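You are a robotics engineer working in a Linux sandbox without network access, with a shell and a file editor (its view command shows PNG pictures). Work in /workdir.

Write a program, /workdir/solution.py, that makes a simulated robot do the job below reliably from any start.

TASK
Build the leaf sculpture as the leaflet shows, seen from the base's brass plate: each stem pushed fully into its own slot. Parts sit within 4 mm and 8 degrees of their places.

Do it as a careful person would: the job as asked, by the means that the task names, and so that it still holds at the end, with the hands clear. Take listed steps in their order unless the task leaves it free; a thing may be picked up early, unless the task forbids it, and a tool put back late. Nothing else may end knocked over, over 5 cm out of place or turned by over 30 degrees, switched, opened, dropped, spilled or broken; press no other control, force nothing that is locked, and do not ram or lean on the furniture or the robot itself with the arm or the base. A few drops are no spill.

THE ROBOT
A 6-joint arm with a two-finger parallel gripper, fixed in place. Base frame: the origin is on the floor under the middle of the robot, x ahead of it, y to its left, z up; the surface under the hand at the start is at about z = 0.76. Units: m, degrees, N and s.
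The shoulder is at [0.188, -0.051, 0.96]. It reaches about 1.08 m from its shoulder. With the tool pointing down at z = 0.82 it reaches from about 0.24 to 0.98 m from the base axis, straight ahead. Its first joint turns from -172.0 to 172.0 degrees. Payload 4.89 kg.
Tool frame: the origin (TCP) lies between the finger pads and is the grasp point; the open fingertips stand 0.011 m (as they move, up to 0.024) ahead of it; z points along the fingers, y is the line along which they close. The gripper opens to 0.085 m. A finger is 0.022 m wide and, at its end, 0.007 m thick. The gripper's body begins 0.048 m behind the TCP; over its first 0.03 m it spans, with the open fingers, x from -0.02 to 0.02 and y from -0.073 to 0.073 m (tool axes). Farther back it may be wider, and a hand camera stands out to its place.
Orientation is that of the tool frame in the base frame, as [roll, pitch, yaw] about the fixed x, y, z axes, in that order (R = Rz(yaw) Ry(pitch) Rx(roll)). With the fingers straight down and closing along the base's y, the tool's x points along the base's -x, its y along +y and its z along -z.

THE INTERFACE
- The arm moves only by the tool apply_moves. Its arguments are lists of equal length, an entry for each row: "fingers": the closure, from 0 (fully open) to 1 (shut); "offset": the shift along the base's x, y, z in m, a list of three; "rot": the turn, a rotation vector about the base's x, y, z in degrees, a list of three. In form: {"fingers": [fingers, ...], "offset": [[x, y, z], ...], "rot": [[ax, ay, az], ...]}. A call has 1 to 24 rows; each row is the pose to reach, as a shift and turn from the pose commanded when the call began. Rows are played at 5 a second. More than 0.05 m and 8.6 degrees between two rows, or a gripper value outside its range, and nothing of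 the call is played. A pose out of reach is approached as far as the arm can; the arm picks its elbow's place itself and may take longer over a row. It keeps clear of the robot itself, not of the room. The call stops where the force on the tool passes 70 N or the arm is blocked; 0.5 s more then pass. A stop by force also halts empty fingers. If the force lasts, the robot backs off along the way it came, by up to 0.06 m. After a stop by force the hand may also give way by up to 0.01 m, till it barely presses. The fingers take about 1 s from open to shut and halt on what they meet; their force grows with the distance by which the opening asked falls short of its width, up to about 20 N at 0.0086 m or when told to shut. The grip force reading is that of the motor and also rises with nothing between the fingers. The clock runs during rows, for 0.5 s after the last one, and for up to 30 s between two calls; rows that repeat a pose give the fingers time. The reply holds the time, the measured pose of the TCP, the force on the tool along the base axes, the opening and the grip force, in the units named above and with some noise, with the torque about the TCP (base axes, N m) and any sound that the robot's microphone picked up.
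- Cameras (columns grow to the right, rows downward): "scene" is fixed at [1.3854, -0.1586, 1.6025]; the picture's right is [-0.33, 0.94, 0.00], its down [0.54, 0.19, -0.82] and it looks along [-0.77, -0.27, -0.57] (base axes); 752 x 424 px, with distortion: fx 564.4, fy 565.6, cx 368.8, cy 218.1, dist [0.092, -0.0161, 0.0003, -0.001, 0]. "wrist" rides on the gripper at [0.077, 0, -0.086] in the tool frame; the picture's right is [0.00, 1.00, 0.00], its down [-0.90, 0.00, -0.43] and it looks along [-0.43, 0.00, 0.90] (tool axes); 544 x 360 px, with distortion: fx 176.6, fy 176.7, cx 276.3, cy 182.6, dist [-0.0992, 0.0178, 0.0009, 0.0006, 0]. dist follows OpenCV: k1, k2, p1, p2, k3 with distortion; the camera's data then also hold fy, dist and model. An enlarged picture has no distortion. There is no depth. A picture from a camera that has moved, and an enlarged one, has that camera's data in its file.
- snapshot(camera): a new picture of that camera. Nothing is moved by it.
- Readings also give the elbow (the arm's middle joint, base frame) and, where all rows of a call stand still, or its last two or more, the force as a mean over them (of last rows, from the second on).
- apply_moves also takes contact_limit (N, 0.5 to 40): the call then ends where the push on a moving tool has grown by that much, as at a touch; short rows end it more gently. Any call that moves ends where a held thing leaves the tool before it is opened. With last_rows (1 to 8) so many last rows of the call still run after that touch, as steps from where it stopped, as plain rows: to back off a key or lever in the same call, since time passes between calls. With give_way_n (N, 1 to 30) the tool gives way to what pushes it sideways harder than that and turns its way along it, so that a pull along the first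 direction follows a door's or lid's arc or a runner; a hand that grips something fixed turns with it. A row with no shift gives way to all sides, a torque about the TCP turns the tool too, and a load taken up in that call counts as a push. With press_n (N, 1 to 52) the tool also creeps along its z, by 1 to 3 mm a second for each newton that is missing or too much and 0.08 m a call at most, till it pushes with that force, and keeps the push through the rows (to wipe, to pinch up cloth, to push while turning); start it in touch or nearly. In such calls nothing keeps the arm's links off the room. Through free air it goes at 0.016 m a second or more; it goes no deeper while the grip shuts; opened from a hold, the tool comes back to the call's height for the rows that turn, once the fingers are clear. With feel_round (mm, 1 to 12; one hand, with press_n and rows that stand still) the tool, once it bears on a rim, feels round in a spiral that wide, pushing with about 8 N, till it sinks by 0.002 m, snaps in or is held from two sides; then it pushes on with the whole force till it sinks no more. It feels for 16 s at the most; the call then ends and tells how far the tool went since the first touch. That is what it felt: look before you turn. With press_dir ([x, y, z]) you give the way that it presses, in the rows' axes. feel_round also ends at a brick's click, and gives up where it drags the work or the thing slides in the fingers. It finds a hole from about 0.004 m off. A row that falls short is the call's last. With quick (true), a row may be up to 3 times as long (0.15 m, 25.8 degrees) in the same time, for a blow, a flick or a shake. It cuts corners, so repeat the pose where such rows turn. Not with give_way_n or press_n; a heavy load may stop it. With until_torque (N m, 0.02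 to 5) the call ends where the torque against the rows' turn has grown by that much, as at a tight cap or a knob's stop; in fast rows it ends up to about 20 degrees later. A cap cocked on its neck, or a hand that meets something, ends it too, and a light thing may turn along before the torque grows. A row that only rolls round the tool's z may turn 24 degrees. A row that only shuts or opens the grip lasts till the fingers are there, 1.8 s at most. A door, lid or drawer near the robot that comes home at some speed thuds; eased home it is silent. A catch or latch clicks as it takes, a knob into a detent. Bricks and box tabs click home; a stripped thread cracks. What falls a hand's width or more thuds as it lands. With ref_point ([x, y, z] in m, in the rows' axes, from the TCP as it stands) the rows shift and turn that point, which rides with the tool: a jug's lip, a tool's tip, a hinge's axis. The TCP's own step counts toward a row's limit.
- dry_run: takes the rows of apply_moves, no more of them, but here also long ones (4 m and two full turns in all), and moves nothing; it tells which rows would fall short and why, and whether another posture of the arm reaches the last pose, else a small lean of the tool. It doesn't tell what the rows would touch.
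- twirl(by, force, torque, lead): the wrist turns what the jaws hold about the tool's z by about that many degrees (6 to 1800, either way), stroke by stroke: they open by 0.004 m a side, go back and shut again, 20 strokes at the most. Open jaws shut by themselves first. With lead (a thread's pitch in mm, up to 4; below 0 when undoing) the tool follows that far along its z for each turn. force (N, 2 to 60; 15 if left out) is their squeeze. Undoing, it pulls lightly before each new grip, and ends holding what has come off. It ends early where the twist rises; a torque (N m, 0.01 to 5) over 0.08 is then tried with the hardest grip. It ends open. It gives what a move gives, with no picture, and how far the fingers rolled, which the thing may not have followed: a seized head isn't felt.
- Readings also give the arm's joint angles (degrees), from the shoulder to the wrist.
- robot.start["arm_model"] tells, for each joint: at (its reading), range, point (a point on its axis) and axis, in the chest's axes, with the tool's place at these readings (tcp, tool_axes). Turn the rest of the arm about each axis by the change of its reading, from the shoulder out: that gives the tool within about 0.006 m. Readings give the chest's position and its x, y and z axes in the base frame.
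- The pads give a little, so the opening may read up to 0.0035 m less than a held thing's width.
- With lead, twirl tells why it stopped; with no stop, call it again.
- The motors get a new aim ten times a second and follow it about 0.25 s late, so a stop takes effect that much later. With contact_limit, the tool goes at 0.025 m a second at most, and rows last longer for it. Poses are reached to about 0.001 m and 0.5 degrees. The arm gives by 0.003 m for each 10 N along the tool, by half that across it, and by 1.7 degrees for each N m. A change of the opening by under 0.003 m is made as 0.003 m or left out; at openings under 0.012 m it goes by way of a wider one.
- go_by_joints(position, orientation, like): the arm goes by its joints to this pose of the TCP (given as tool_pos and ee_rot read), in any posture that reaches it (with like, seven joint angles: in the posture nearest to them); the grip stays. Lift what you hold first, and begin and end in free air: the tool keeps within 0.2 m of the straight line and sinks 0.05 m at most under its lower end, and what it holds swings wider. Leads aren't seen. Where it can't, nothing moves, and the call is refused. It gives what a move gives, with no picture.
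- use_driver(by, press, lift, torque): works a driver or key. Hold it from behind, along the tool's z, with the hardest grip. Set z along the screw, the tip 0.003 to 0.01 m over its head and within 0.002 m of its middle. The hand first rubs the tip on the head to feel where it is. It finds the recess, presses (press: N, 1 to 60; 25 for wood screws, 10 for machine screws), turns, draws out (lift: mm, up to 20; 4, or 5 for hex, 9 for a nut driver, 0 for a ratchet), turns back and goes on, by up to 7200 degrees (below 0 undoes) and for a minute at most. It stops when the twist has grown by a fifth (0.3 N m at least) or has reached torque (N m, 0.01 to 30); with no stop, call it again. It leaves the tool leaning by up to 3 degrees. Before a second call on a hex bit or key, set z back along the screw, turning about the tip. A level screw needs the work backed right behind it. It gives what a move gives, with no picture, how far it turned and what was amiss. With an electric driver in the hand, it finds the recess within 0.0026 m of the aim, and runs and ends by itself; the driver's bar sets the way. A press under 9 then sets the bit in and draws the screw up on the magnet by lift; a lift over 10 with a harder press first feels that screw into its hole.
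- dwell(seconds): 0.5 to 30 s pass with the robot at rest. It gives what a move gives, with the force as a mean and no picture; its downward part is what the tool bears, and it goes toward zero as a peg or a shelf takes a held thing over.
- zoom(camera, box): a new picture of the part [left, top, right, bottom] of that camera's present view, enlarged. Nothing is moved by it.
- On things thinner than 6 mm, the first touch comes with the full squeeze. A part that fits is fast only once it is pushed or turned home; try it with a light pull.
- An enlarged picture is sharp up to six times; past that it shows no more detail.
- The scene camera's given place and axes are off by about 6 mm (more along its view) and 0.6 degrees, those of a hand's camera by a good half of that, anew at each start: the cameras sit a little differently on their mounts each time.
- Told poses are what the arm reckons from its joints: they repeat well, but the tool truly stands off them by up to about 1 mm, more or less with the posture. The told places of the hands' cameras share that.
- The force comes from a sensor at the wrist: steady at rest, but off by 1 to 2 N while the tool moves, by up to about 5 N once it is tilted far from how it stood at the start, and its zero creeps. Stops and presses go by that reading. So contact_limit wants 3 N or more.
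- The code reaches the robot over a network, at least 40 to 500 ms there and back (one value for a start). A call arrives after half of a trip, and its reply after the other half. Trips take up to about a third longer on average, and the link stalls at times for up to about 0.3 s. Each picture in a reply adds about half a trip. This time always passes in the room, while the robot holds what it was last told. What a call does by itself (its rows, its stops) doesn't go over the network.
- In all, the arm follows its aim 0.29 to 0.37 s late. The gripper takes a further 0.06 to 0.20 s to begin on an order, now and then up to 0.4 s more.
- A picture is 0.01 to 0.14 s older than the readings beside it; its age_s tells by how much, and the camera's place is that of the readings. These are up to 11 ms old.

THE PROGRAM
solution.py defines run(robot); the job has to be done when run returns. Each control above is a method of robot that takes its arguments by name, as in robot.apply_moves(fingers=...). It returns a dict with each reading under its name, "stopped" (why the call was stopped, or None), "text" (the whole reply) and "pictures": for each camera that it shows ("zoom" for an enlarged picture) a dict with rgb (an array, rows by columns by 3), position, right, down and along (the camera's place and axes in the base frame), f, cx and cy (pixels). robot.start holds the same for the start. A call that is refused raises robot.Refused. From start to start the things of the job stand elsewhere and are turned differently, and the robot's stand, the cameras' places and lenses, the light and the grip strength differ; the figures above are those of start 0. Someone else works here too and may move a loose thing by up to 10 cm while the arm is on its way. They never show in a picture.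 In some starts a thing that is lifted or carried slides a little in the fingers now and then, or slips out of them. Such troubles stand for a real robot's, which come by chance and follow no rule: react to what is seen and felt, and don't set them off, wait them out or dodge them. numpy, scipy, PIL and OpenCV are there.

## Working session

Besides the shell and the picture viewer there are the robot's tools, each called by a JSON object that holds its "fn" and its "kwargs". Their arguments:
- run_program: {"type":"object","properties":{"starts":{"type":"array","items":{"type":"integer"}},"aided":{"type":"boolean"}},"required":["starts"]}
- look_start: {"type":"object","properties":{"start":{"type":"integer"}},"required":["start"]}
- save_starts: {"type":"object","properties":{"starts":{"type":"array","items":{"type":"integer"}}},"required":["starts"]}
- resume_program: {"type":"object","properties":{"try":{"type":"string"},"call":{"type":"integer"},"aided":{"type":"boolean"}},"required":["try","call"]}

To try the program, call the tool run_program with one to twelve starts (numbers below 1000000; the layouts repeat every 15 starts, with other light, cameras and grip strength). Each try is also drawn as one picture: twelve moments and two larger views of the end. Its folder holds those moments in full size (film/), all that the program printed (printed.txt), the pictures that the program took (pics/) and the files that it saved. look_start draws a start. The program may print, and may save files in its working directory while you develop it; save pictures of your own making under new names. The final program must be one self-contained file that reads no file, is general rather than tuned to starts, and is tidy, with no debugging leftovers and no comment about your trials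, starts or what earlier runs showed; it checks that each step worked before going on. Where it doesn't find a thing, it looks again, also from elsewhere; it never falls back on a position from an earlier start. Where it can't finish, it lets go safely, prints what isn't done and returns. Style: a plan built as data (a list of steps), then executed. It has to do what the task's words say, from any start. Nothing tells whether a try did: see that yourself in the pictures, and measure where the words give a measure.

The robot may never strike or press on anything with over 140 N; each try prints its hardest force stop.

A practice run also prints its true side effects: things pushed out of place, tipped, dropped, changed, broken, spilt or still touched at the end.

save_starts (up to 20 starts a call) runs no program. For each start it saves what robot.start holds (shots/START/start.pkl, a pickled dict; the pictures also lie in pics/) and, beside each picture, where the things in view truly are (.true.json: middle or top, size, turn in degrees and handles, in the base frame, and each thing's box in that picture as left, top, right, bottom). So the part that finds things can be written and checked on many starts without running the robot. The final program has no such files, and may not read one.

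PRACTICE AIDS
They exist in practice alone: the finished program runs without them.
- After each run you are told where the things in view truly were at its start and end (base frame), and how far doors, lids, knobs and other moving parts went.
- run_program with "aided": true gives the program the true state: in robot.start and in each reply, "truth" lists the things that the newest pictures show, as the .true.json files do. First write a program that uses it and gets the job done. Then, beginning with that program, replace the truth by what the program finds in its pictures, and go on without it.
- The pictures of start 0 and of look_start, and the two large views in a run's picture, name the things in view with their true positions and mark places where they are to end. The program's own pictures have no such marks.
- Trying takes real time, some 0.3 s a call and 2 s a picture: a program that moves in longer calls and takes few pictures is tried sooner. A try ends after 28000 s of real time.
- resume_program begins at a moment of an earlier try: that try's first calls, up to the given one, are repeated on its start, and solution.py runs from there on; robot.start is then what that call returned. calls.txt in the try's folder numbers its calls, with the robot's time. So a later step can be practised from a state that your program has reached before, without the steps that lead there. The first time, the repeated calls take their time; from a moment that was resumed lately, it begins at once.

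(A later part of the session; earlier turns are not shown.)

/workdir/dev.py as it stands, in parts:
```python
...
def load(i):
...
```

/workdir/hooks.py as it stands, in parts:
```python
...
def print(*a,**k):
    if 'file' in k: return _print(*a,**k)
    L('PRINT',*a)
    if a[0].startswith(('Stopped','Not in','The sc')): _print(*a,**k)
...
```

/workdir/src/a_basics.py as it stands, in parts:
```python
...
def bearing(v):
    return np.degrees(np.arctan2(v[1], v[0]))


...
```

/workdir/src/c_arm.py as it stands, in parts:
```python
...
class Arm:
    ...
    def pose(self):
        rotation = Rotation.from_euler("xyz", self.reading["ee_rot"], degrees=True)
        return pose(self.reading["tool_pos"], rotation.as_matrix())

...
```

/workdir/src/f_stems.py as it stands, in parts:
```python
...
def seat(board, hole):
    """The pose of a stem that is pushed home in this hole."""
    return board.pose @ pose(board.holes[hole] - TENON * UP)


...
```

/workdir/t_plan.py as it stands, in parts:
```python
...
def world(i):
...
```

```bash
cd /workdir; cat src/k_table.py src/l_work.py src/m_run.py; cat hooks.py
```

```text
# ---------------------------------------------------------------------------
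# What is known of the things on the table, and the looking that keeps it true
# ---------------------------------------------------------------------------

class Table:
    EYE_HEIGHT, SAFE_HEIGHT, STEREO_STEP = 1.16, 1.08, pose(0.04 * EY)

    def __init__(self, robot, arm):
        self.arm, self.eyes, self.clutter = arm, Eyes(robot, arm), None
        self.boards = self.base, self.block = sculpture_base(), packing_block()
        self.stems = [Stem(size, colour, self.boards) for size in LENGTHS for colour in COLOURS]
        self.in_hand = None

    def known(self, *but):
        """The stems that lie or stand at known places."""
        return [stem for stem in self.stems if stem.pose is not None and stem not in (self.in_hand, *but)]

    def space(self, margin, *but):
        return Space(self.arm.kinematics, self.clutter, self.boards, self.known(*but), margin)

    def travel(self, goal, opening):
        """Take the hand, and what it holds, to this pose over all that is in the way."""
        arm, load = self.arm, np.zeros((0, 3))
        if self.in_hand:
            load = apply(inverse(arm.pose), self.in_hand.beads)
        else:
            arm.set_opening(opening)
        for margin in MARGINS:
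            route = self.space(margin).route(arm, arm.pose, goal, round(max(opening, arm.opening), 3), load)
            if route:
                return self.carry(route)
        raise Blocked("there is no way for the hand")

    def carry(self, stations, pace=1.0):
        """As Arm.through, with the pose of a held stem kept up to date."""
        before = self.arm.pose
        try:
            self.arm.through(stations, pace)
        finally:
            if self.in_hand:
                self.in_hand.pose = self.arm.pose @ inverse(before) @ self.in_hand.pose

    def rise(self):
        here = self.arm.pose
        top = self.arm.kinematics.nearby(shifted(here, max(self.SAFE_HEIGHT - here[2, 3], 0) * UP))
        self.carry([here if top is None else top])

    def directions(self):
        """The level ways from the base to the block, and across that away from the robot."""
        along = unit((self.block.pose - self.base.pose)[:3, 3] * [1, 1, 0])
        across = np.cross(UP, along)
        return along, across * np.sign(across @ (self.block.pose[:3, 3] - self.arm.kinematics.origin))

    def tour(self, line):
        """Take the hand's camera along the front and then the back of a line of places; tells which at each."""
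        away = self.directions()[1]
        self.rise()
        for side, offset, lean, row in ((-1, -0.17, 0.3, line), (1, 0.11, 0.0, line[::-1])):
            rotation = axes(-UP + lean * away, side * away)
            for place in row:
                eye = np.array([*(place + offset * away)[:2], self.EYE_HEIGHT + 0.1 * bool(self.in_hand)])
                tool = pose(eye - rotation @ self.eyes.mount[:3, 3], rotation)
                tool = self.arm.kinematics.nearby(tool, (0, 12, -12, 24, -24), self.STEREO_STEP)
                if tool is not None:
                    self.carry([tool])
                    yield side < 0

    def spot_boards(self):
        """Find the boards roughly: with the scene camera, and failing that with the hand's from all round."""
        arm, origin = self.arm, self.arm.kinematics.origin
        self.rise()
        first, chart, views = arm.pose, Chart(origin, 1.0, 0.0015), []
        for swing in (0, 25, 50, 75, 50, 25, 0, -25, -50, -75):
            if views:
                tool = arm.kinematics.nearby(pose(origin, turn(UP, swing)) @ shifted(first, -origin))
                if tool is not None:
                    arm.through([tool])
                views.append(self.eyes.wide(self.eyes.wrist))
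            views[:1] = [self.eyes.wide(self.eyes.scene)]
            matches = [board.match(dark_spots(views, chart, board.top)) for board in self.boards]
            if all(count > 4.2 for count, _ in matches):
                self.base.pose, self.block.pose = (at for _, at in matches)
                return views[0]
        raise Blocked("the base or the packing block is nowhere to be seen")

    def survey(self):
        """Look over the whole work area and find everything afresh."""
        eyes, first = self.eyes, self.clutter is None
        self.arm.set_opening(self.arm.FULL_OPENING)
        whole = self.spot_boards() if first else None
        along, away = self.directions()
        ends = self.base.pose[:3, 3] - 0.13 * along, self.block.pose[:3, 3] + 0.2 * along
        views, pairs = [], []
        for k, front in enumerate(self.tour(np.linspace(*ends, 5) + (not first) * 0.02 * (along + away))):
            views.append(eyes.wide(eyes.wrist))
            if front or k % 2 == 0:
                self.arm.through([self.arm.pose @ self.STEREO_STEP])
                pairs.append((views[-1], eyes.wide(eyes.wrist)))
            if k == 0:
                close = eyes.close(eyes.scene, disc(self.block.pose[:3, 3] + 0.04 * away, 0.29), 0.0008, 6)
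        if first:
            self.learn_cameras(views, [whole, close])
        else:
            self.refind_boards(views)
        views.append(close)
        area = np.vstack([self.base.corners(0.1 if first else 0.2), self.block.corners(0.27 if first else 0.33)])
        find_stems(self.stems, views, area)
        self.clutter = Clutter(views + [whole] * first, [DepthMap(*pair) for pair in pairs], self.boards,
                               self.known(), np.vstack([self.base.corners(0.28), self.block.corners(0.35)]))

    def learn_cameras(self, wrist_views, scene_views):
        """Learn the table's colour in each camera, the cameras' errors and the boards' true poses."""
        for views in (wrist_views, scene_views[1:]):
            pixels = np.vstack([view.rgb[view.clear > 0][::11] for view in views])
            views[0].camera.table_colour = np.median(pixels, axis=0).astype(np.float32)
        for board in self.boards:
            count, board.pose = board.match(dark_spots(wrist_views, Chart(board.pose[:3, 3], 0.3, 0.001), board.top))
            if count < 4.2:
                raise Blocked("the base or the packing block is not where it seemed to be")
        calibrate(self.eyes.wrist, self.boards, wrist_views, 0.025, free=True)
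        calibrate(self.eyes.scene, self.boards, scene_views, 0.06, free=False)

    def register(self, board, views, play=0.001):
        """Correct a board's pose, and with it the stems that stand in it; tells whether it is there."""
        standing = {stem: stem.hole_in(board) for stem in self.known() if stem.hole_in(board) is not None}
        board.filled, last, told = set(standing.values()), board.pose, [view.told for view in views]
        reaches = (0.004, 0.002, 0.0015, 0.001)
        if play > 0.001:
            board.pose, reaches = self.sought(board, views), (0.008, *reaches)
        there = register(board, views, reaches, play) > 0.3
        if not there:
            board.pose = last
            for view, view.told in zip(views, told):
                pass
        for stem in standing:
            stem.pose = board.pose @ inverse(last) @ stem.pose
        return there

    def sought(self, board, views):
        if board is self.base:
            return board.trace(views)
        at = board.match(dark_spots(views, Chart(board.pose[:3, 3], 0.3, 0.001), board.top))[1]
        if at is None:
            return board.pose
        quarters = [slid(at, (0, 0, k * np.pi / 2)) for k in range(4)]
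        return max(quarters, key=lambda quarter: quarter[:3, 0] @ board.pose[:3, 0])

    def refind_boards(self, views):
        for board in self.boards:
            if not self.register(board, views):
                self.register(board, views, play=0.01)

    def search(self, middle, wanted=()):
        """Look round a place from above; find the boards, the wanted stems and those nearby afresh."""
        if not self.in_hand:
            self.arm.set_opening(self.arm.FULL_OPENING)
        middle, views = np.array([*middle[:2], TABLE]), []
        area, along = disc(middle, 0.22), self.directions()[0]
        for _ in self.tour([middle - 0.1 * along, middle + 0.1 * along]):
            views.append(self.eyes.close(self.eyes.wrist, area, 0.0009))
        views.append(self.eyes.close(self.eyes.scene, area, 0.0008))
        self.refind_boards(views)
        near = [stem for stem in self.known(*wanted) if np.linalg.norm((stem.beads - middle)[:, :2], axis=1).min() < 0.07]
        if near or wanted:
            find_stems([*wanted, *near], views, area, self.known(*wanted, *near))

    def glance(self, points, detail=0.0005):
        """Both cameras' views of these points and what is close round them."""
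        points = (np.asarray(points)[::3, None] + box(*[(-0.012, 0.012)] * 3)).reshape(-1, 3)
        return [self.eyes.close(camera, points, detail, 2) for camera in (self.eyes.wrist, self.eyes.scene)]

    def confirm(self, stem):
        """Refine the pose of a stem that the hand is near; tells whether it is there."""
        return stem.fit_from([stem.pose], self.glance(stem.beads), spread=(0.002, 0.002, 0.002, 0.03, 0.03, 0.2))


def disc(middle, radius):
    """Points just over the table, round a place."""
    points = box(*[np.linspace(-radius, radius, 13)] * 2, (0,))
    return points[np.linalg.norm(points, axis=1) < 1.02 * radius] + [*middle[:2], TABLE + 0.01]


# ---------------------------------------------------------------------------
# Taking stems and putting them down
# ---------------------------------------------------------------------------

class Dropped(Blocked):
    """The stem has left the fingers."""


class Builder:
    TOUCH, RIM_PUSH, HOME_PUSH = 4.0, 5.0, 12.0

    def __init__(self, robot):
        self.arm = Arm(robot)
        self.table = Table(robot, self.arm)
        self.stems = {stem.name: stem for stem in self.table.stems}
        self.grasp, self.opening, self.due = None, None, []

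    def survey(self):
        self.table.survey()

    def back_off(self):
        """Draw the open fingers away along their length."""
        self.arm.through([self.arm.pose @ pose(-STAND_OFF * UP)], pace=0.25)

    def take(self, move):
        """Grip and lift a stem; tells whether it lay as planned, so that this was tried."""
        arm, table, stem, grasp = self.arm, self.table, move.stem, move.grasp
        planned, self.opening = stem.pose, grasp.opening(move.margin)
        table.travel(planned @ grasp.tool @ pose(-STAND_OFF * UP), self.opening)
        if not table.confirm(stem):
            table.search(stem.beads.mean(0), [stem])
            return False
        if stem.shift_from(planned) > 0.005:
            return False
        tool = stem.pose @ grasp.tool
        if grasp.grounded:
            near, far = shifted(tool, 0.003 * UP), shifted(tool, -0.0025 * UP)
        else:
            near, far = tool @ pose(-0.004 * UP), tool
        arm.through([near @ pose((0.004 - STAND_OFF) * UP)], pace=0.25)
        if arm.feel(near, far, self.TOUCH):
            if np.linalg.norm((arm.pose - tool)[:3, 3]) > 0.004:
                self.back_off()
                raise Blocked("the fingers met something on their way")
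            arm.through([shifted(arm.pose, 0.0005 * UP)])
        arm.grip(0.0)
        if abs(arm.opening - grasp.width) > 0.003:
            arm.grip(self.opening)
            self.back_off()
            raise Blocked("the fingers did not close on the stem")
        table.in_hand, self.grasp = stem, replace(grasp, tool=inverse(stem.pose) @ arm.pose)
        table.carry([shifted(arm.pose, LIFT * UP)], pace=0.25)
        self.see_held(table.glance(stem.beads))
        return True

    def check_grip(self):
        if self.table.in_hand and self.arm.opening < 0.0015:
            raise Dropped("the stem slipped out of the fingers")

    def see_held(self, views):
        """Find how the stem sits in the fingers; tells whether the views show it."""
        self.check_grip()
        stem, tool = self.table.in_hand, self.arm.pose
        pads = pose(fingertip(0.006) * UP - 0.005 * UP)
        slides = [pose()] + [pads @ pose(rotation=turn(EY, angle)) @ inverse(pads) for angle in (7, -7, 15, -15, 25, -25)]
        guesses = [tool @ slide @ inverse(self.grasp.tool) @ pose(along * UP)
                   for along in (0, 0.007, -0.007, 0.014, -0.014) for slide in slides]
        seen = stem.fit_from(guesses, views, spread=(0.002, 0.002, 0.003, 0.05, 0.05, 0.2),
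                             pivot=(self.grasp.tool @ pads)[2, 3])
        self.grasp = replace(self.grasp, tool=inverse(stem.pose) @ tool)
        return seen

    def aim(self, place):
        """Look at the held stem and at its hole together."""
        table, stem = self.table, self.table.in_hand
        stem.pose = self.arm.pose @ inverse(self.grasp.tool)
        mouth = apply(place.pose, box((-0.05, 0, 0.05), (-0.02, 0, 0.02), (TENON,) * 3))
        views = table.glance(np.vstack([stem.beads, mouth]), 0.0004)
        self.check_grip()
        if not table.register(place.board, views):
            table.search(place.pose[:3, 3])
            raise Blocked("the hole is not where it was")
        if not self.see_held(views):
            raise Blocked("the stem can't be made out in the fingers")

    def insert(self, place):
        """Push the held stem fully into a hole."""
        arm, table, stem = self.arm, self.table, self.table.in_hand

        def over(height, aside=(0, 0)):
            return place.pose @ pose([*aside, TENON + height]) @ self.grasp.tool

        def depth():
            return TENON - (inverse(place.pose) @ arm.pose @ inverse(self.grasp.tool))[2, 3]

        table.travel(over(0.025), self.grasp.width)
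        self.aim(place)
        for aside in ((0, 0), (0, 0), (0, 0.0015), (0, -0.0015), (0.0015, 0), (-0.0015, 0)):
            if not table.space(MARGINS[-1]).hand_clear(over(-TENON), self.grasp.width):
                raise Blocked("held so, the stem can't be put into its hole")
            table.carry([over(0.006)], pace=0.25)
            self.aim(place)
            table.carry([over(0.004, aside)], pace=0.25)
            touched = arm.feel(over(0.003, aside), over(-0.003, aside), self.RIM_PUSH)
            self.check_grip()
            if not touched or depth() > 0.003:
                arm.feel(over(0.003 - TENON, aside), over(-0.006 - TENON, aside), self.HOME_PUSH)
                self.aim(place)
                if stem.shift_from(place.pose) < 0.006 and depth() > TENON - 0.0018:
                    return
            table.carry([shifted(arm.pose, (max(depth(), 0) + 0.008) * UP)], pace=0.25)
        raise Blocked("the stem would not go into its hole")

    def lay(self, place):
        """Lower the held stem onto the table."""
        tool = place.pose @ self.grasp.tool
        tool = shifted(tool, max(self.table.space(MARGINS[-1]).sunk(tool, self.opening), 0) * UP)
        self.table.travel(shifted(tool, 0.025 * UP), self.grasp.width)
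        self.arm.feel(shifted(tool, 0.004 * UP), shifted(tool, -0.002 * UP), self.TOUCH)
        self.check_grip()
        self.arm.through([shifted(self.arm.pose, 0.0007 * UP)])

    def put(self, move):
        """Put the held stem in its place and let go of it."""
        table, stem = self.table, move.stem
        self.opening = self.grasp.opening(move.margin)
        (self.insert if move.place.board else self.lay)(move.place)
        self.arm.grip(self.opening)
        table.in_hand, stem.pose, stem.failed = None, move.place.pose, set()
        self.back_off()
        if not table.confirm(stem):
            table.search(stem.beads.mean(0), [stem])

    def put_somewhere(self, move):
        """Finish a move; where that fails, put the stem wherever it is best taken up again."""
        for attempt in range(4):
            try:
                return self.put(move)
            except Blocked as trouble:
                self.check_grip()
                if not self.table.in_hand:
                    raise
                print(f"{move.stem.name} stem: {trouble}")
                again = attempt == 0 and move.place.board is self.table.base
                move = best_move(self.table, move.stem, self.grasp, again, move.place.pose[None, :3, 3])[1] or move
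        raise Blocked("there is no place to put the stem")

    def carry_out(self, move):
        table, stem = self.table, move.stem
        try:
            if self.take(move):
                self.put_somewhere(move)
        except Blocked as trouble:
            print(f"{stem.name} stem: {trouble}")
            if table.in_hand and self.arm.opening > 0.0015:
                raise
            if not table.in_hand:
                stem.failed.add(move.grasp.key[:3])
            table.in_hand = None
            table.search(stem.beads.mean(0), [stem])

    def seat(self, names):
        """Seat these stems, and again any of the earlier ones that has come out."""
        table, fruitless = self.table, 0
        self.due += [self.stems[name] for name in names]
        wanted = self.due
        for _ in range(30):
            wanted = [stem for stem in wanted + [s for s in self.due if s not in wanted] if not stem.is_home()]
            if not wanted:
                return
            move = choose_move(table, wanted)
            if move:
                wanted.sort(key=lambda stem: stem is not move.stem)
                self.carry_out(move)
            elif fruitless < 3:
                fruitless += 1
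                for stem in table.stems:
                    stem.failed = set()
                table.survey()
            else:
                break
        raise Blocked("no way was found to seat the rest")

    def inspect(self):
        """Look the sculpture over from both sides, and mend what is amiss."""
        table = self.table
        for _ in range(3):
            table.search(table.base.pose[:3, 3], table.stems)
            if all(stem.is_home() for stem in table.stems):
                return
            self.seat([])

    def let_go_safely(self):
        """Set down what is held where the hand is, and draw the hand clear."""
        if self.table.in_hand:
            low = shifted(self.arm.pose, (TABLE - self.table.in_hand.beads[:, 2].min()) * UP)
            self.arm.feel(low, low, self.TOUCH)
            self.arm.grip(self.opening)
            self.table.in_hand = None
            self.back_off()
        self.table.rise()


# ---------------------------------------------------------------------------
# The plan
# ---------------------------------------------------------------------------

# The leaflet's design, from left to right as seen from the brass plate
SLOTS = ["short gold", "tall black", "medium green", "tall gold", "short black",
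         "tall green", "medium gold", "short green", "medium black"]

PLAN = [
    (Builder.survey,),
    (Builder.seat, ["short gold", "short black", "short green"]),
    (Builder.seat, ["medium green", "medium gold", "medium black"]),
    (Builder.seat, ["tall black", "tall gold", "tall green"]),
    (Builder.inspect,),
]


def run(robot):
    builder = Builder(robot)
    for slot, name in enumerate(SLOTS):
        builder.stems[name].slot = slot
    for steps in (PLAN, [(Builder.let_go_safely,)]):
        try:
            for step, *arguments in steps:
                step(builder, *arguments)
        except (Blocked, robot.Refused) as trouble:
            print(f"Stopped: {trouble}")
    undone = [name for name in SLOTS if not builder.stems[name].is_home()]
    print(f"Not in their slots: the {', '.join(undone)} stems." if undone else "The sculpture is built.")

# ---- dev hooks ----
import time as _time, pickle as _pickle, resource as _res, traceback as _tb
_T={}; _R={}; _log=open('log.txt','w',buffering=1); _n=[0]
def L(*a): print('%4d %6.1f'%(_R.get('calls',0),_R.get('clock',0)),*a,file=_log)
def _r(v,k=1e3,d=1): return np.round(np.asarray(v,float)*k,d).tolist()
class _Robot:
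    def __init__(s,r):
        s.r=r; s.start=r.start; s.Refused=r.Refused; s.keep(r.start); _R['calls']=0
    def keep(s,x):
        _R['calls']=_R.get('calls',0)+1
        if 'clock' in x: _R['clock']=x['clock']
        for t in x.get('truth') or []: _T[t['name']]=dict(t,call=_R['calls'])
        return x
    def zoom(s,**k): return s.keep(s.r.zoom(**k))
    def apply_moves(s,**k):
        x=s.keep(s.r.apply_moves(**k))
        if x['stopped']: L('   stop',x['stopped'][:75],'F',x['ft_force'],'w',x['grip_width'])
        for l in x['text'].split('\n'):
            if 'sound' in l or 'thud' in l or 'click' in l: L('   ',l)
        return x
def _err(s):
    t=_T.get(s.name+' leaf stem')
    if s.pose is None: return 'NONE'
    if not t: return ''
    return 'err%s tilt %.0f/%s%s'%(_r(apply(s.pose,UP*s.length/2)-t['centre']),np.degrees(np.arccos(s.pose[2,2])),t['tilt'],' OLD' if t['call']<_R['calls']-6 else '')
def _berr(b):
    t=next((t for n,t in _T.items() if abs(t['size'][0]-b.size[0])<.002 and abs(t['size'][1]-b.size[1])<.002),None)
    return '' if not t else 'err%s yaw %.1f/%s'%(_r(b.pose[:2,3]-t['centre'][:2]),bearing(b.pose[:3,0]),t['yaw'])
def _pic(tag,views,things):
    ims=[]
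    for v in views:
        im=v.rgb.copy(); im[v.clear==0]//=2
        for th in things:
            for p in v.project(apply(th.pose,th.outline(v)[0]))[0]: cv2.circle(im,tuple(np.round(np.clip(p,-1e4,1e4)*16).astype(int).tolist()),14,(255,0,255),-1,cv2.LINE_AA,4)
        ims.append(im)
    H=max(i.shape[0] for i in ims)
    cv2.imwrite('d%04d_%s.jpg'%(_R['calls'],tag),np.hstack([np.pad(i,((0,H-i.shape[0]),(0,4),(0,0))) for i in ims])[:,:,::-1])
def _wrap(owner,name,after=None,before=None):
    f=owner[name] if isinstance(owner,dict) else getattr(owner,name)
    def g(*a,**k):
        c=before(*a,**k) if before else None; t=_time.process_time(); x=f(*a,**k); _R['dt']=_time.process_time()-t
        if after: after(x,c,*a,**k)
        return x
    if isinstance(owner,dict): owner[name]=g
    else: setattr(owner,name,g)
def _all(t):
    L('base',_berr(t.base),'block',_berr(t.block),'cpu %.0f'%_R['dt'],'rss',_res.getrusage(0).ru_maxrss//1024)
    for s in t.stems: L('     ',s.name,'q%.2f'%getattr(s,'quality',0),_err(s),'HOME'*int(s.is_home()))
def _state(t,tag):
    d=dict(K=t.arm.kinematics,clutter=t.clutter,boards=t.boards,stems=t.stems,reading={k:v for k,v in t.arm.reading.items() if k!='pictures'},cams=[(c.error,c.table_colour) for c in (t.eyes.wrist,t.eyes.scene)])
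    d['clutter']=dict(t.clutter.__dict__,chart=t.clutter.chart.__dict__); d['K']=d['K'].__dict__; d['boards']=[b.pose for b in t.boards]; d['stems']=[(s.name,s.pose,s.failed) for s in t.stems]
    _pickle.dump(d,open('s%04d_%s.pkl'%(_R['calls'],tag),'wb'))
_wrap(Table,'survey',lambda x,c,t:(_all(t),_state(t,'survey')),lambda t:L('SURVEY'))
_wrap(Table,'search',lambda x,c,t,*a:_all(t),lambda t,m,*a:L('SEARCH',_r(m,1,3)))
_wrap(Board,'match',lambda x,c,b,*a:L('   match %.1f'%x[0]))
def _mv(m,c,t,w):
    if not m: L('NO MOVE',[s.name for s in w]); _state(t,'nomove'); return
    L('MOVE',m.stem.name,m.grasp.key,'G'*int(m.grasp.grounded),'m',m.margin,'->','lay' if not m.place.board else 'SLOT' if m.place.board is t.base else 'hole',_r(m.place.pose[:3,3],1,3),'cpu %.1f'%_R['dt'])
_wrap(globals(),'choose_move',_mv)
def _fit(x,c,s,guesses,views,**k): _R['q'].append(x)
_wrap(Stem,'fit',lambda x,c,*a,**k:_R.setdefault('q',[]).append(x))
def _ff(x,c,s,g,views,**k):
    d=inverse(g[0])@s.pose; q=_R['q']
    L('   fit',s.name,'held' if 'pivot' in k else 'rest',x,'q%.2f n%d'%(max(q),len(q)),'views',_r([s.support([v]) for v in views],1,2),'foot',_r(d[:3,3]),'rot',_r(Rotation.from_matrix(d[:3,:3]).as_rotvec(degrees=True),1),_err(s))
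    _pic('held' if 'pivot' in k else 'rest',views,[s]+[b for b in s.boards if 'pivot' in k])
_wrap(Stem,'fit_from',_ff,lambda *a,**k:_R.update(q=[]))
_wrap(globals(),'register',lambda x,c,b,views,*a:L('   reg %.2f'%x,'moved',_r((b.pose-c[0])[:2,3]),'views',[_r((v.told-t)[:3,3]) for v,t in zip(views[:2],c[1])],_berr(b)),lambda b,views,*a:(b.pose,[v.told for v in views]))
_wrap(Arm,'feel',lambda x,c,a,near,far,lim:L('   feel',x,'short of far',_r((a.pose-far)[:3,3]),'low z',_r(apply(a.pose,hand_points(round(max(a.opening,0),3))[0])[:,2].min()-TABLE),'F',a.reading['ft_force']))
_wrap(Arm,'grip',lambda x,c,a,o:L('   grip',o,'->',a.opening,a.reading['grip_force']))
_print=print
def print(*a,**k):
    if 'file' in k: return _print(*a,**k)
    L('PRINT',*a)
    if a[0].startswith(('Stopped','Not in','The sc')): _print(*a,**k)
PLAN[:]=[(getattr(Builder,p[0].__name__),*p[1:]) for p in PLAN]
_run=run
def run(robot):
    try: _run(_Robot(robot))
    except BaseException:
        L(_tb.format_exc()); raise
    finally: L('END cpu %.0f'%_time.process_time(),'rss',_res.getrusage(0).ru_maxrss//1024)
```

```bash
cd /workdir; cat probe.py; ls runs | tail -8; cat t_plan2.py; cat t_plan.py; cat dev.py; cat watchdog.py
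```

```text
import re
def run(robot):
    arm=Arm(robot); K=arm.kinematics; o=arm.pose; q0=K.solve(o)
    def first_fail(qs):
        rows=[K.chain(np.array(q,float))[1] for q in qs]
        r=robot.dry_run(fingers=[.5]*len(rows),offset=[(x[:3,3]-o[:3,3]).tolist() for x in rows],rot=[turn_between(o,x).tolist() for x in rows])
        m=re.search(r'\(row (\d+): ([^;)]*)',r['text'])
        return (int(m[1])-1,m[2]) if m else (None,r['text'][:60])
    out=[]
    for q2,q3 in itertools.product((-10,5,20,35,50),(60,85,110,135)):
        q4=q2+q3
        if K.chain(np.array([0,q2,q3,q4,90,0.]))[1][2,3]<.7: continue
        sw=[-85]+list(np.arange(-94,-160,-3))
        qs=[[a,q2,q3,q4,90,q0[5]] for a in sw]
        try: k,why=first_fail(qs)
        except robot.Refused as e: k,why=None,str(e)
        out.append(f'{q2},{q3}:{None if k is None else int(sw[k])}'+('' if 'body' in why else ' '+why))
    print(' | '.join(out))
016_start50
016_start56
017_start61
017_start69
017_start73
018_start69
019_start61
019_start69
exec(open('t_plan.py').read().split("if __name__")[0])
def table_of(i):
    K,c,B,st=world(i); t=Table.__new__(Table); t.arm=Arm.__new__(Arm); t.arm.kinematics=K; t.clutter=c; t.boards=t.base,t.block=B; t.in_hand=None
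    t.stems=[Stem(s.size,s.colour,B,s.pose) for s in st]
    for s in t.stems: s.slot=SLOTS.index(s.name)
    return t
if __name__=='__main__':
  for i in map(int,sys.argv[1:]):
    t=table_of(i); t0=time.time(); out=[]; here=t.arm.kinematics.nearby(pose([.4,-.5,1.08],axes(-UP,EY))); n=0
    def go(goal,o,load=np.zeros((0,3))):
        global here
        for k,m in enumerate(MARGINS):
            r=t.space(m).route(t.arm,here,goal,o,load)
            if r: break
        here=goal
        if not r: out.append('**NOROUTE**')
        elif k: out.append('r%d'%k)
    for _,names in PLAN[1:4]:
        w=[s for s in t.stems if s.name in names]
        for it in range(12):
            w=[s for s in w if not s.is_home()]
            if not w: break
            mv=choose_move(t,w)
            if mv is None:
                out.append(f'**STUCK {[s.name for s in w]}**')
                for s in w: s.pose=seat(t.base,s.slot)
                break
            s=mv.stem; w.sort(key=lambda x:x is not s); g=mv.grasp.key; n+=1
            kind='lay' if mv.place.board is None else 'SLOT' if mv.place.board is t.base else 'hole'
            out.append(f"{s.size[0]}{s.colour[:2]}:{kind}:{g[0][:2]}{g[3]}{'f' if g[4]<0 else ''}m{MARGINS.index(mv.margin)}")
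            o=mv.grasp.opening(mv.margin); T=s.pose@mv.grasp.tool; go(T@pose(-STAND_OFF*UP),o); t.in_hand=s; here=shifted(T,LIFT*UP)
            T=mv.place.pose@mv.grasp.tool; go(shifted(T,(.041 if mv.place.board else .028)*UP),mv.grasp.width,apply(inverse(mv.grasp.tool),stem_beads(s.length)[0])); t.in_hand=None; here=T@pose(-STAND_OFF*UP)
            s.pose=mv.place.pose
        out.append('|')
    print(i,n,' '.join(out),'%.0fs'%(time.time()-t0),flush=True)
exec(open('dev.py').read())
ORDER=[('short gold',0),('short black',4),('short green',7),('medium green',2),('medium gold',6),('medium black',8),('tall black',1),('tall gold',3),('tall green',5)]
def world(i):
    f=f'v/c{i}.pkl'
    if os.path.exists(f): return pickle.load(open(f,'rb'))
    if i>=15:
        d=load2(i); B=d['B']; st=[s for s in d['stems'] if s.pose is not None]
        c=Clutter(d['views'],[DepthMap(*p) for p in d['pairs']],B,st,np.vstack([d['base'].corners(.28),d['block'].corners(.35)]))
    else:
        d=loadc(i); B=(d['base'],d['block']); st=[Stem(*n.split()[:2],B,p) for n,p in pickle.load(open(f'v/found{i}.pkl','rb')).items() if p is not None]
        c=Clutter.__new__(Clutter); c.chart=Chart(np.vstack([B[0].corners(.28),B[1].corners(.35)]),0,.004)
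        P=c.chart.places(np.indices(c.chart.size[::-1]).transpose(1,2,0)[...,::-1]); away=EX if i==3 else -EY
        c.table=(P-B[1].pose[:2,3])@away[:2]>-.15; c.heights=np.zeros(c.table.shape,np.float32)
        for v in d['views']: shades(v,B)
        im=[]
        for view in d['S']:
            known = view.cover([apply(s.pose, part) for s in st for part in stem_parts(s.length)], 0.003); bare = cv2.medianBlur(view.shades["bare"], 5)
            im.append(np.dstack([bare, 255 - bare]) * (view.clear & (1 - known))[..., None])
        hs=np.arange(1.5,10,dtype=np.float32)*.004; fr,sg=np.moveaxis(list(layers(d['S'],im,B,c.chart,TABLE+hs)),3,0)
        so=ndimage.binary_opening((fr<130+sg//6)&(sg>400),np.ones((1,3,3))); so&=np.cumsum(~so,0)<=1; c.heights=(so*(hs+.002)[:,None,None]).max(0)*c.table
    w=(Kinematics(d['start']),c,B,st); pickle.dump(w,open(f,'wb')); return w
if __name__=='__main__':
  for i in map(int,sys.argv[1:]):
    K,c,B,st=world(i); N={s.name[:-5]:s for s in st}; slot={N[n]:k for n,k in ORDER if n in N}; t0=time.time(); out=[]
    def plan(s,avoid=None,without=()):
        best=(np.inf,None)
        for k,m in enumerate(MARGINS):
            if best[0]<k*1.5+.5: break
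            cost,mv=Planner(Space(K,c,B,[o for o in st if o is not s and o not in without],m),c,s,slot[s],()).next_move(avoid)
            if cost+1.5*k<best[0]: best=(cost+1.5*k,mv)
        return best
    for s,k in slot.items():
        for it in range(5):
            t=s
            for _ in range(3): t=next((o for o in st if o is not t and lies_on(o,t)),t)
            cost,mv=plan(t,None if t is s else apply(s.pose,stem_beads(s.length)[0]))
            if mv is None: out.append(f'**STUCK {t.name}**'); s.pose=seat(B[0],k); break
            kind='lay' if mv.place.board is None else 'SLOT' if mv.place.board is B[0] else 'hole'
            g=mv.grasp.key; out.append(f"{'' if t is s else '('+t.name[:-5]+')'}{kind}:{g[0][:2]}{g[3]}{'f' if g[4]<0 else ''}m{MARGINS.index(mv.margin)}/{cost:.1f}")
            t.pose=mv.place.pose
            if kind=='SLOT': break
        out.append('|')
    print(i,' '.join(out),'%.0fs'%(time.time()-t0),flush=True)
import glob,pickle,time,sys,os
exec(''.join(open(f).read() for f in sorted(glob.glob('/workdir/src/[a-y]*.py'))))
def load(i):
    f=glob.glob(f'/workdir/runs/01[34]_start{i+15}/data.pkl')[0]
    d=pickle.load(open(f,'rb')); st=d['start']
    d['cams']={k:Camera(k,st['pictures'][k]) for k in('scene','wrist')}
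    d['T']={t['name']:t for t in st['truth']}
    d['views']=[]
    for s in d['shots']:
        v=View(d['cams'][s['cam']],s['pics']); v.tag=s['tag']; v.tool=s['tool']; v.opening=s['opening']; d['views'].append(v)
    return d
def save(name,rgb): cv2.imwrite('/workdir/v/'+name+'.png',np.ascontiguousarray(rgb[:,:,::-1]))
def montage(ims,cols,w=None):
    if w: ims=[cv2.resize(i,None,fx=w/i.shape[1],fy=w/i.shape[1],interpolation=cv2.INTER_AREA) for i in ims]
    ims=[np.dstack([i]*3) if i.ndim==2 else i for i in ims]
    H=max(i.shape[0] for i in ims);W=max(i.shape[1] for i in ims)
    M=np.zeros((-(-len(ims)//cols)*H,cols*W,3),np.uint8)
    for k,i in enumerate(ims): M[k//cols*H:k//cols*H+i.shape[0],k%cols*W:k%cols*W+i.shape[1]]=i
    return M
def loadc(i):
    d=load(i); c=pickle.load(open(f'/workdir/v/cal{i}.pkl','rb'))
    for k in('wrist','scene'): d['cams'][k].error=c[k]
    d['base'],d['block']=sculpture_base(),packing_block(); d['base'].pose=c['base']; d['block'].pose=c['block']
    for v in d['views']:
        if v.camera.name=='wrist':
            P=finger_parts(v.opening)[:3]; v.hide([apply(v.tool,p*[1,s,1]) for p in P for s in(1,-1)],.002)
    d['S']=[v for v in d['views'] if v.tag=='survey']
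    for c in d['cams'].values(): c.table_colour=np.median(np.vstack([v.rgb[v.clear>0][::11] for v in d['S'] if v.camera is c]),0).astype(np.float32)
    return d
def draw(im,view,thing,col=(255,0,255),sc=1):
    for p in view.project(apply(thing.pose,thing.outline(view)[0]))[0]:
        cv2.circle(im,tuple(np.round(np.clip(p*sc+(sc-1)/2,-1e4,1e4)*16).astype(int)),10,col,-1,cv2.LINE_AA,4)
def truth_poses(t):
    L=t['size'][2]; out=[]; c=np.array(t['centre'])
    w=max(t['foot_top_z'][1]-t['foot_top_z'][0],0)
    for az in range(0,360,10):
        z=heading(az)*np.sin(np.radians(t['tilt']))+UP*np.cos(np.radians(t['tilt']))
        for r in range(0,180,15):
            R=axes(z,heading(az+90))@turn(UP,r); out.append(pose(c-z*L/2,R))
        if t['tilt']<1: break
    return out
def load2(n,find=True):
    f=glob.glob(f'/workdir/runs/*_start{n}/data.pkl')[0]; cache=f'/workdir/v/w{n}.pkl'
    d=pickle.load(open(f,'rb')); st=d['start']; d['T']={t['name']:t for t in st['truth']}
    C=d['cams']={k:Camera(k,st['pictures'][k]) for k in('scene','wrist')}
    def mk(x):
        v=View.__new__(View); v.__dict__.update(x); v.camera=C[x['camera']]; return v
    V=d['views']=[mk(x) for x in d['views']]; d['pairs']=[(V[k],mk(x)) for k,x in d['pairs']]
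    W=[v for v in V if v.camera.name=='wrist']; S=[v for v in V if v.camera.name=='scene']; d['S']=W+S[1:]
    for c in C.values(): c.table_colour=np.median(np.vstack([v.rgb[v.clear>0][::11] for v in d['S'] if v.camera is c]),0).astype(np.float32)
    B=d['B']=base,block=sculpture_base(),packing_block(); d['base'],d['block']=B
    d['stems']=[Stem(a,c,B) for a in LENGTHS for c in COLOURS]
    if os.path.exists(cache):
        base.pose,block.pose,C['wrist'].error,C['scene'].error,P=pickle.load(open(cache,'rb'))
        for s,p in zip(d['stems'],P): s.pose=p
        return d
    for b,r in zip(B,d['rough']): m,b.pose=b.match(dark_spots(W,Chart(r[:3,3],0.3,0.001),b.top))
    calibrate(C['wrist'],B,W,.025,True); calibrate(C['scene'],B,S,.06,False)
    T=d['T']['sculpture base']; print(n,'base err',np.round((base.pose[:2,3]-T['centre'][:2])*1e3,1),end=' ')
    find_stems(d['stems'],d['S'],np.vstack([base.corners(.1),block.corners(.27)]))
    for s in d['stems']:
        t=d['T'].get(f'{s.size} {s.colour} leaf stem')
        print('MISSING' if s.pose is None else '%.2f/%.0f'%(s.quality,1e3*np.linalg.norm(apply(s.pose,UP*s.length/2)-t['centre']) if t else -1),end=' ')
    print()
    pickle.dump((base.pose,block.pose,C['wrist'].error,C['scene'].error,[s.pose for s in d['stems']]),open(cache,'wb'))
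    return d
def hcol(h):
    im=cv2.applyColorMap((np.sqrt(h.clip(0,.4)/.4)*255).astype(np.uint8),cv2.COLORMAP_TURBO)[:,:,::-1].copy(); im[h<.004]=0; im[h<-.01]=(90,0,90); im[h<-5]=70; return im
import threading as _th, os as _os
def _bark():
    print('WATCHDOG',flush=True); _os._exit(3)
_t=_th.Timer(WATCH,_bark); _t.daemon=True; _t.start()
```

View /workdir/start0/pics/000_scene.png

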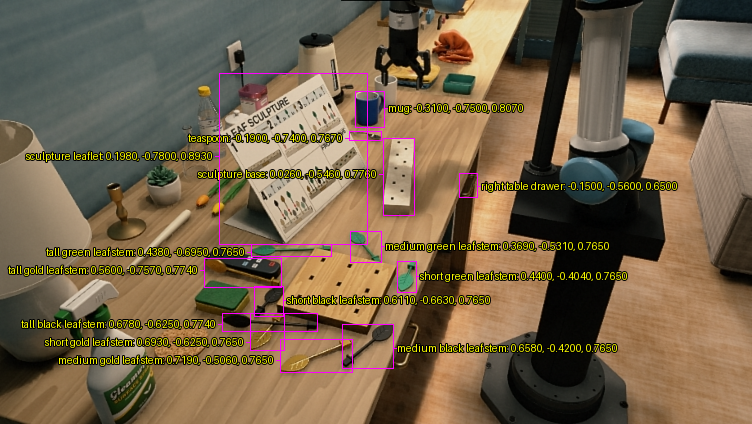

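```bash
cd /workdir; cat runs/019_start61/printed.txt; cat runs/018_start69/printed.txt | cut -c1-1500; python3 - <<'E'
import json,glob
for i in range(15):
    f=glob.glob(f'shots/{i}/pics/*scene.true.json')
    if not f: continue
    T=json.load(open(f[0]))
    T=T if isinstance(T,list) else T.get('things',T)
    d={t['name']:t for t in T}
    b=d['sculpture base']; k=[t for n,t in d.items() if 'block' in n][0]
    print(i,b['centre'],b['yaw'],k['centre'],k['yaw'])
E
```

```text
-10,60:-85 | -10,85:-100 | -10,110:-112 | -10,135:-109 | 5,60:-103 | 5,85:-115 | 5,110:-115 | 5,135:-112 | 20,60:-109 | 20,85:-109 | 20,110:-109 | 20,135:-112 | 35,60:-115 | 35,85:-115 | 35,110:-115 | 50,60:-133 | 50,85:-151
5.97 times; it has an f, cx and cy of its own
DRY {'stopped': None, 'text': "would fall short: row 1, 2, 3 (row 1: the arm would meet the robot's body; short by 0.04 m and 0.0 degrees; no clear posture reaches the last pose from here; it does with the tool turned by [-10.0, 8.0, -7.0] degrees about the base axes)", 'would fall short': "row 1, 2, 3 (row 1: the arm would meet the robot's body; short by 0.04 m and 0.0 degrees; no clear posture reaches the last pose from here; it does with the tool turned by [-10.0, 8.0, -7.0] degrees about the base axes)", 'truth': [{'name': 'sculpture base', 'centre': [0.172, -0.524, 0.776], 'size': [0.38, 0.07, 0.032], 'yaw': -163.0, 'tilt': 0, 'foot_top_z': [0.76, 0.792]}, {'name': 'short gold leaf stem', 'centre': [0.321, -0.464, 0.826], 'size': [0.036, 0.013, 0.099], 'yaw': -163.0, 'tilt': 0, 'foot_top_z': [0.776, 0.875]}, {'name': 'short green leaf stem', 'centre': [0.764, -0.461, 0.765], 'size': [0.036, 0.013, 0.099], 'yaw': 24.0, 'tilt': 93, 'foot_top_z': [0.756, 0.774]}, {'name': 'short black leaf stem', 'centre': [0.168, -0.513, 0.955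], 'size': [0.036, 0.013, 0.099], 'yaw': 16.0, 'tilt': 0, 'foot_top_z': [0.905, 1.004]}, {'name': 'medium gold leaf stem', 'centre': [0.554, -0.41, 0.765], 'size': [0.036, 0.013, 0.144], 'yaw': 92.0, 'tilt': 92, 'foot_top_z': [0.755, 0.774]}, {'name': 'medium green leaf stem', 'centre': [0.562, -0.57, 0.787], 'size': [0.036, 0.013, 0.144], 'yaw': 54.0, 'tilt': 90, 'foot_top_z': [0.78, 0.794]}, {'name': 'medium black leaf stem', 'centre': [0.7, -0.532,
MOVE None clock: 203.6
tool_pos: [0.1519, -0.5175, 0.9852]
ee_rot: [179.4, 44.8, -164.3]
ft_force: [-0.6, -0.4, -1.1]
wrist_torque: [0.02, -0.08, 0.04]
grip_width: 0.004
grip_force: 23.4
joint angles: [-110.8, 15.3, 0.0, 99.1, 83.3, 55.9, -136.5]
elbow: [0.027, -0.107, 1.37]
out of reach, approached as far as the arm can: row 1 (row 1: the arm would meet the robot's body; short by 0.04 m and 0.0 degrees)
joints allow a turn about the tool's z of: [310.0, -30.0]
chest position: [0.0002, -0.0, 0.96]
chest axes: [[1.0, 0.0, 0.0], [0.0, 1.0, 0.0], [0.0, 0.0, 1.0]]
{'stopped': None, 'clock': 202.1, 'tool_pos': [0.1519, -0.5175, 0.9852], 'ee_rot': [179.4, 44.8, -164.3], 'ft_force': [-0.9, -0.4, -1.0], 'wrist_torque': [0.01, -0.09, 0.04], 'grip_width': 0.004, 'grip_force': 23.2, 'joint angles': [-110.8, 15.3, 0.0, 99.1, 83.3, 55.9, -136.5], 'elbow': [0.027, -0.107, 1.37], 'chest position': [0.0002, -0.0, 0.96], 'chest axes': [[1.0, 0.0, 0.0], [0.0, 1.0, 0.0], [0.0, 0.0, 1.0]], '5.97 times; it has an f, cx and cy of its own': '', 'arm_model': {'at': [-43.16, 10.09, 0.0, 93.43, 103.51, 90.0, -43.14], 'range': [[-170.0, 170.0], [-95.0, 112.0], [0.0, 0.0], [2.0, 164.0], [-66.0, 273.0], [-170.0, 170.0], [-175.0, 175.0]], 'point': [[0.06, 0.0, 0.0], [0.1544, 0.1007, 0.0], [0.1544, 0.1007, 0.0], [0.1191, -0.0458, 0.4184], [0.3971, -0.3065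, 0.3268], [0.484, -0.2139, 0.3268], [0.5569, -0.2823, 0.2268]], 'axis': [[0.0, 0.0, 1.0], [0.684, 0.7295, 0.0], [0.0, 0.0, 0.0], [0.684, 0.7295, 0.0], [-0.684, -0.7295, 0.0], [-0.7295, 0.684, 0.0001], [-0.0001, 0.0001, -1.0]], 'slides': [False, False, False, False, False, False, False], 'tcp': [0.5569, -0.2822, 0.0847], 'tool_axes': [[-1.0, 0.0002, 0.0001], [0.0002, 1.0, 0.0001], [-0.0001, 0.0001, -1.0]]}}Traceback (most recent call last):
  File "<stdin>", line 8, in <module>
IndexError: list index out of range
```

```bash
cd /workdir; ls shots | head -30; ls shots/0 shots/0/pics 2>/dev/null; python3 - <<'E'
exec(open('t_plan.py').read().split("if __name__")[0])
for i in range(15):
    K,c,B,st=world(i)
    print(i,np.round(B[0].pose[:2,3],3),round(bearing(B[0].pose[:3,0])),np.round(B[1].pose[:2,3],3),'slots x',np.round([seat(B[0],k)[:2,3] for k in (0,8)],2).tolist())
E
```

```text
0
1
10
11
12
13
14
2
3
4
5
6
7
8
9
shots/0:
pics
start.pkl

shots/0/pics:
000_scene.json
000_scene.png
000_scene.true.json
000_wrist.json
000_wrist.png
000_wrist.true.json
0 [ 0.026 -0.545] 14 [ 0.535 -0.531] slots x [[-0.13, -0.59], [0.18, -0.52]]
1 [ 0.207 -0.492] -27 [ 0.635 -0.482] slots x [[0.06, -0.43], [0.34, -0.58]]
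2 [ 0.124 -0.552] -165 [ 0.534 -0.482] slots x [[0.28, -0.5], [-0.03, -0.58]]
3 [0.398 0.173] -59 [0.382 0.585] slots x [[0.3, 0.3], [0.47, 0.03]]
4 [ 0.271 -0.406] 174 [ 0.686 -0.432] slots x [[0.43, -0.41], [0.11, -0.38]]
5 [ 0.164 -0.538] -19 [ 0.584 -0.532] slots x [[0.01, -0.5], [0.31, -0.6]]
6 [ 0.292 -0.55 ] -11 [ 0.635 -0.482] slots x [[0.13, -0.53], [0.45, -0.59]]
7 [ 0.188 -0.515] -20 [ 0.634 -0.522] slots x [[0.03, -0.47], [0.33, -0.58]]
8 [ 0.275 -0.397] -180 [ 0.686 -0.482] slots x [[0.43, -0.38], [0.11, -0.38]]
9 [ 0.171 -0.524] -163 [ 0.635 -0.532] slots x [[0.32, -0.46], [0.02, -0.56]]
10 [ 0.196 -0.437] -27 [ 0.635 -0.432] slots x [[0.05, -0.38], [0.33, -0.52]]
11 [ 0.226 -0.547] 177 [ 0.535 -0.432] slots x [[0.39, -0.54], [0.07, -0.53]]
12 [ 0.27  -0.572] -154 [ 0.635 -0.532] slots x [[0.41, -0.49], [0.12, -0.63]]
13 [ 0.183 -0.475] 147 [ 0.585 -0.482] slots x [[0.32, -0.55], [0.06, -0.38]]
14 [ 0.201 -0.45 ] -158 [ 0.535 -0.481] slots x [[0.34, -0.38], [0.05, -0.5]]
```

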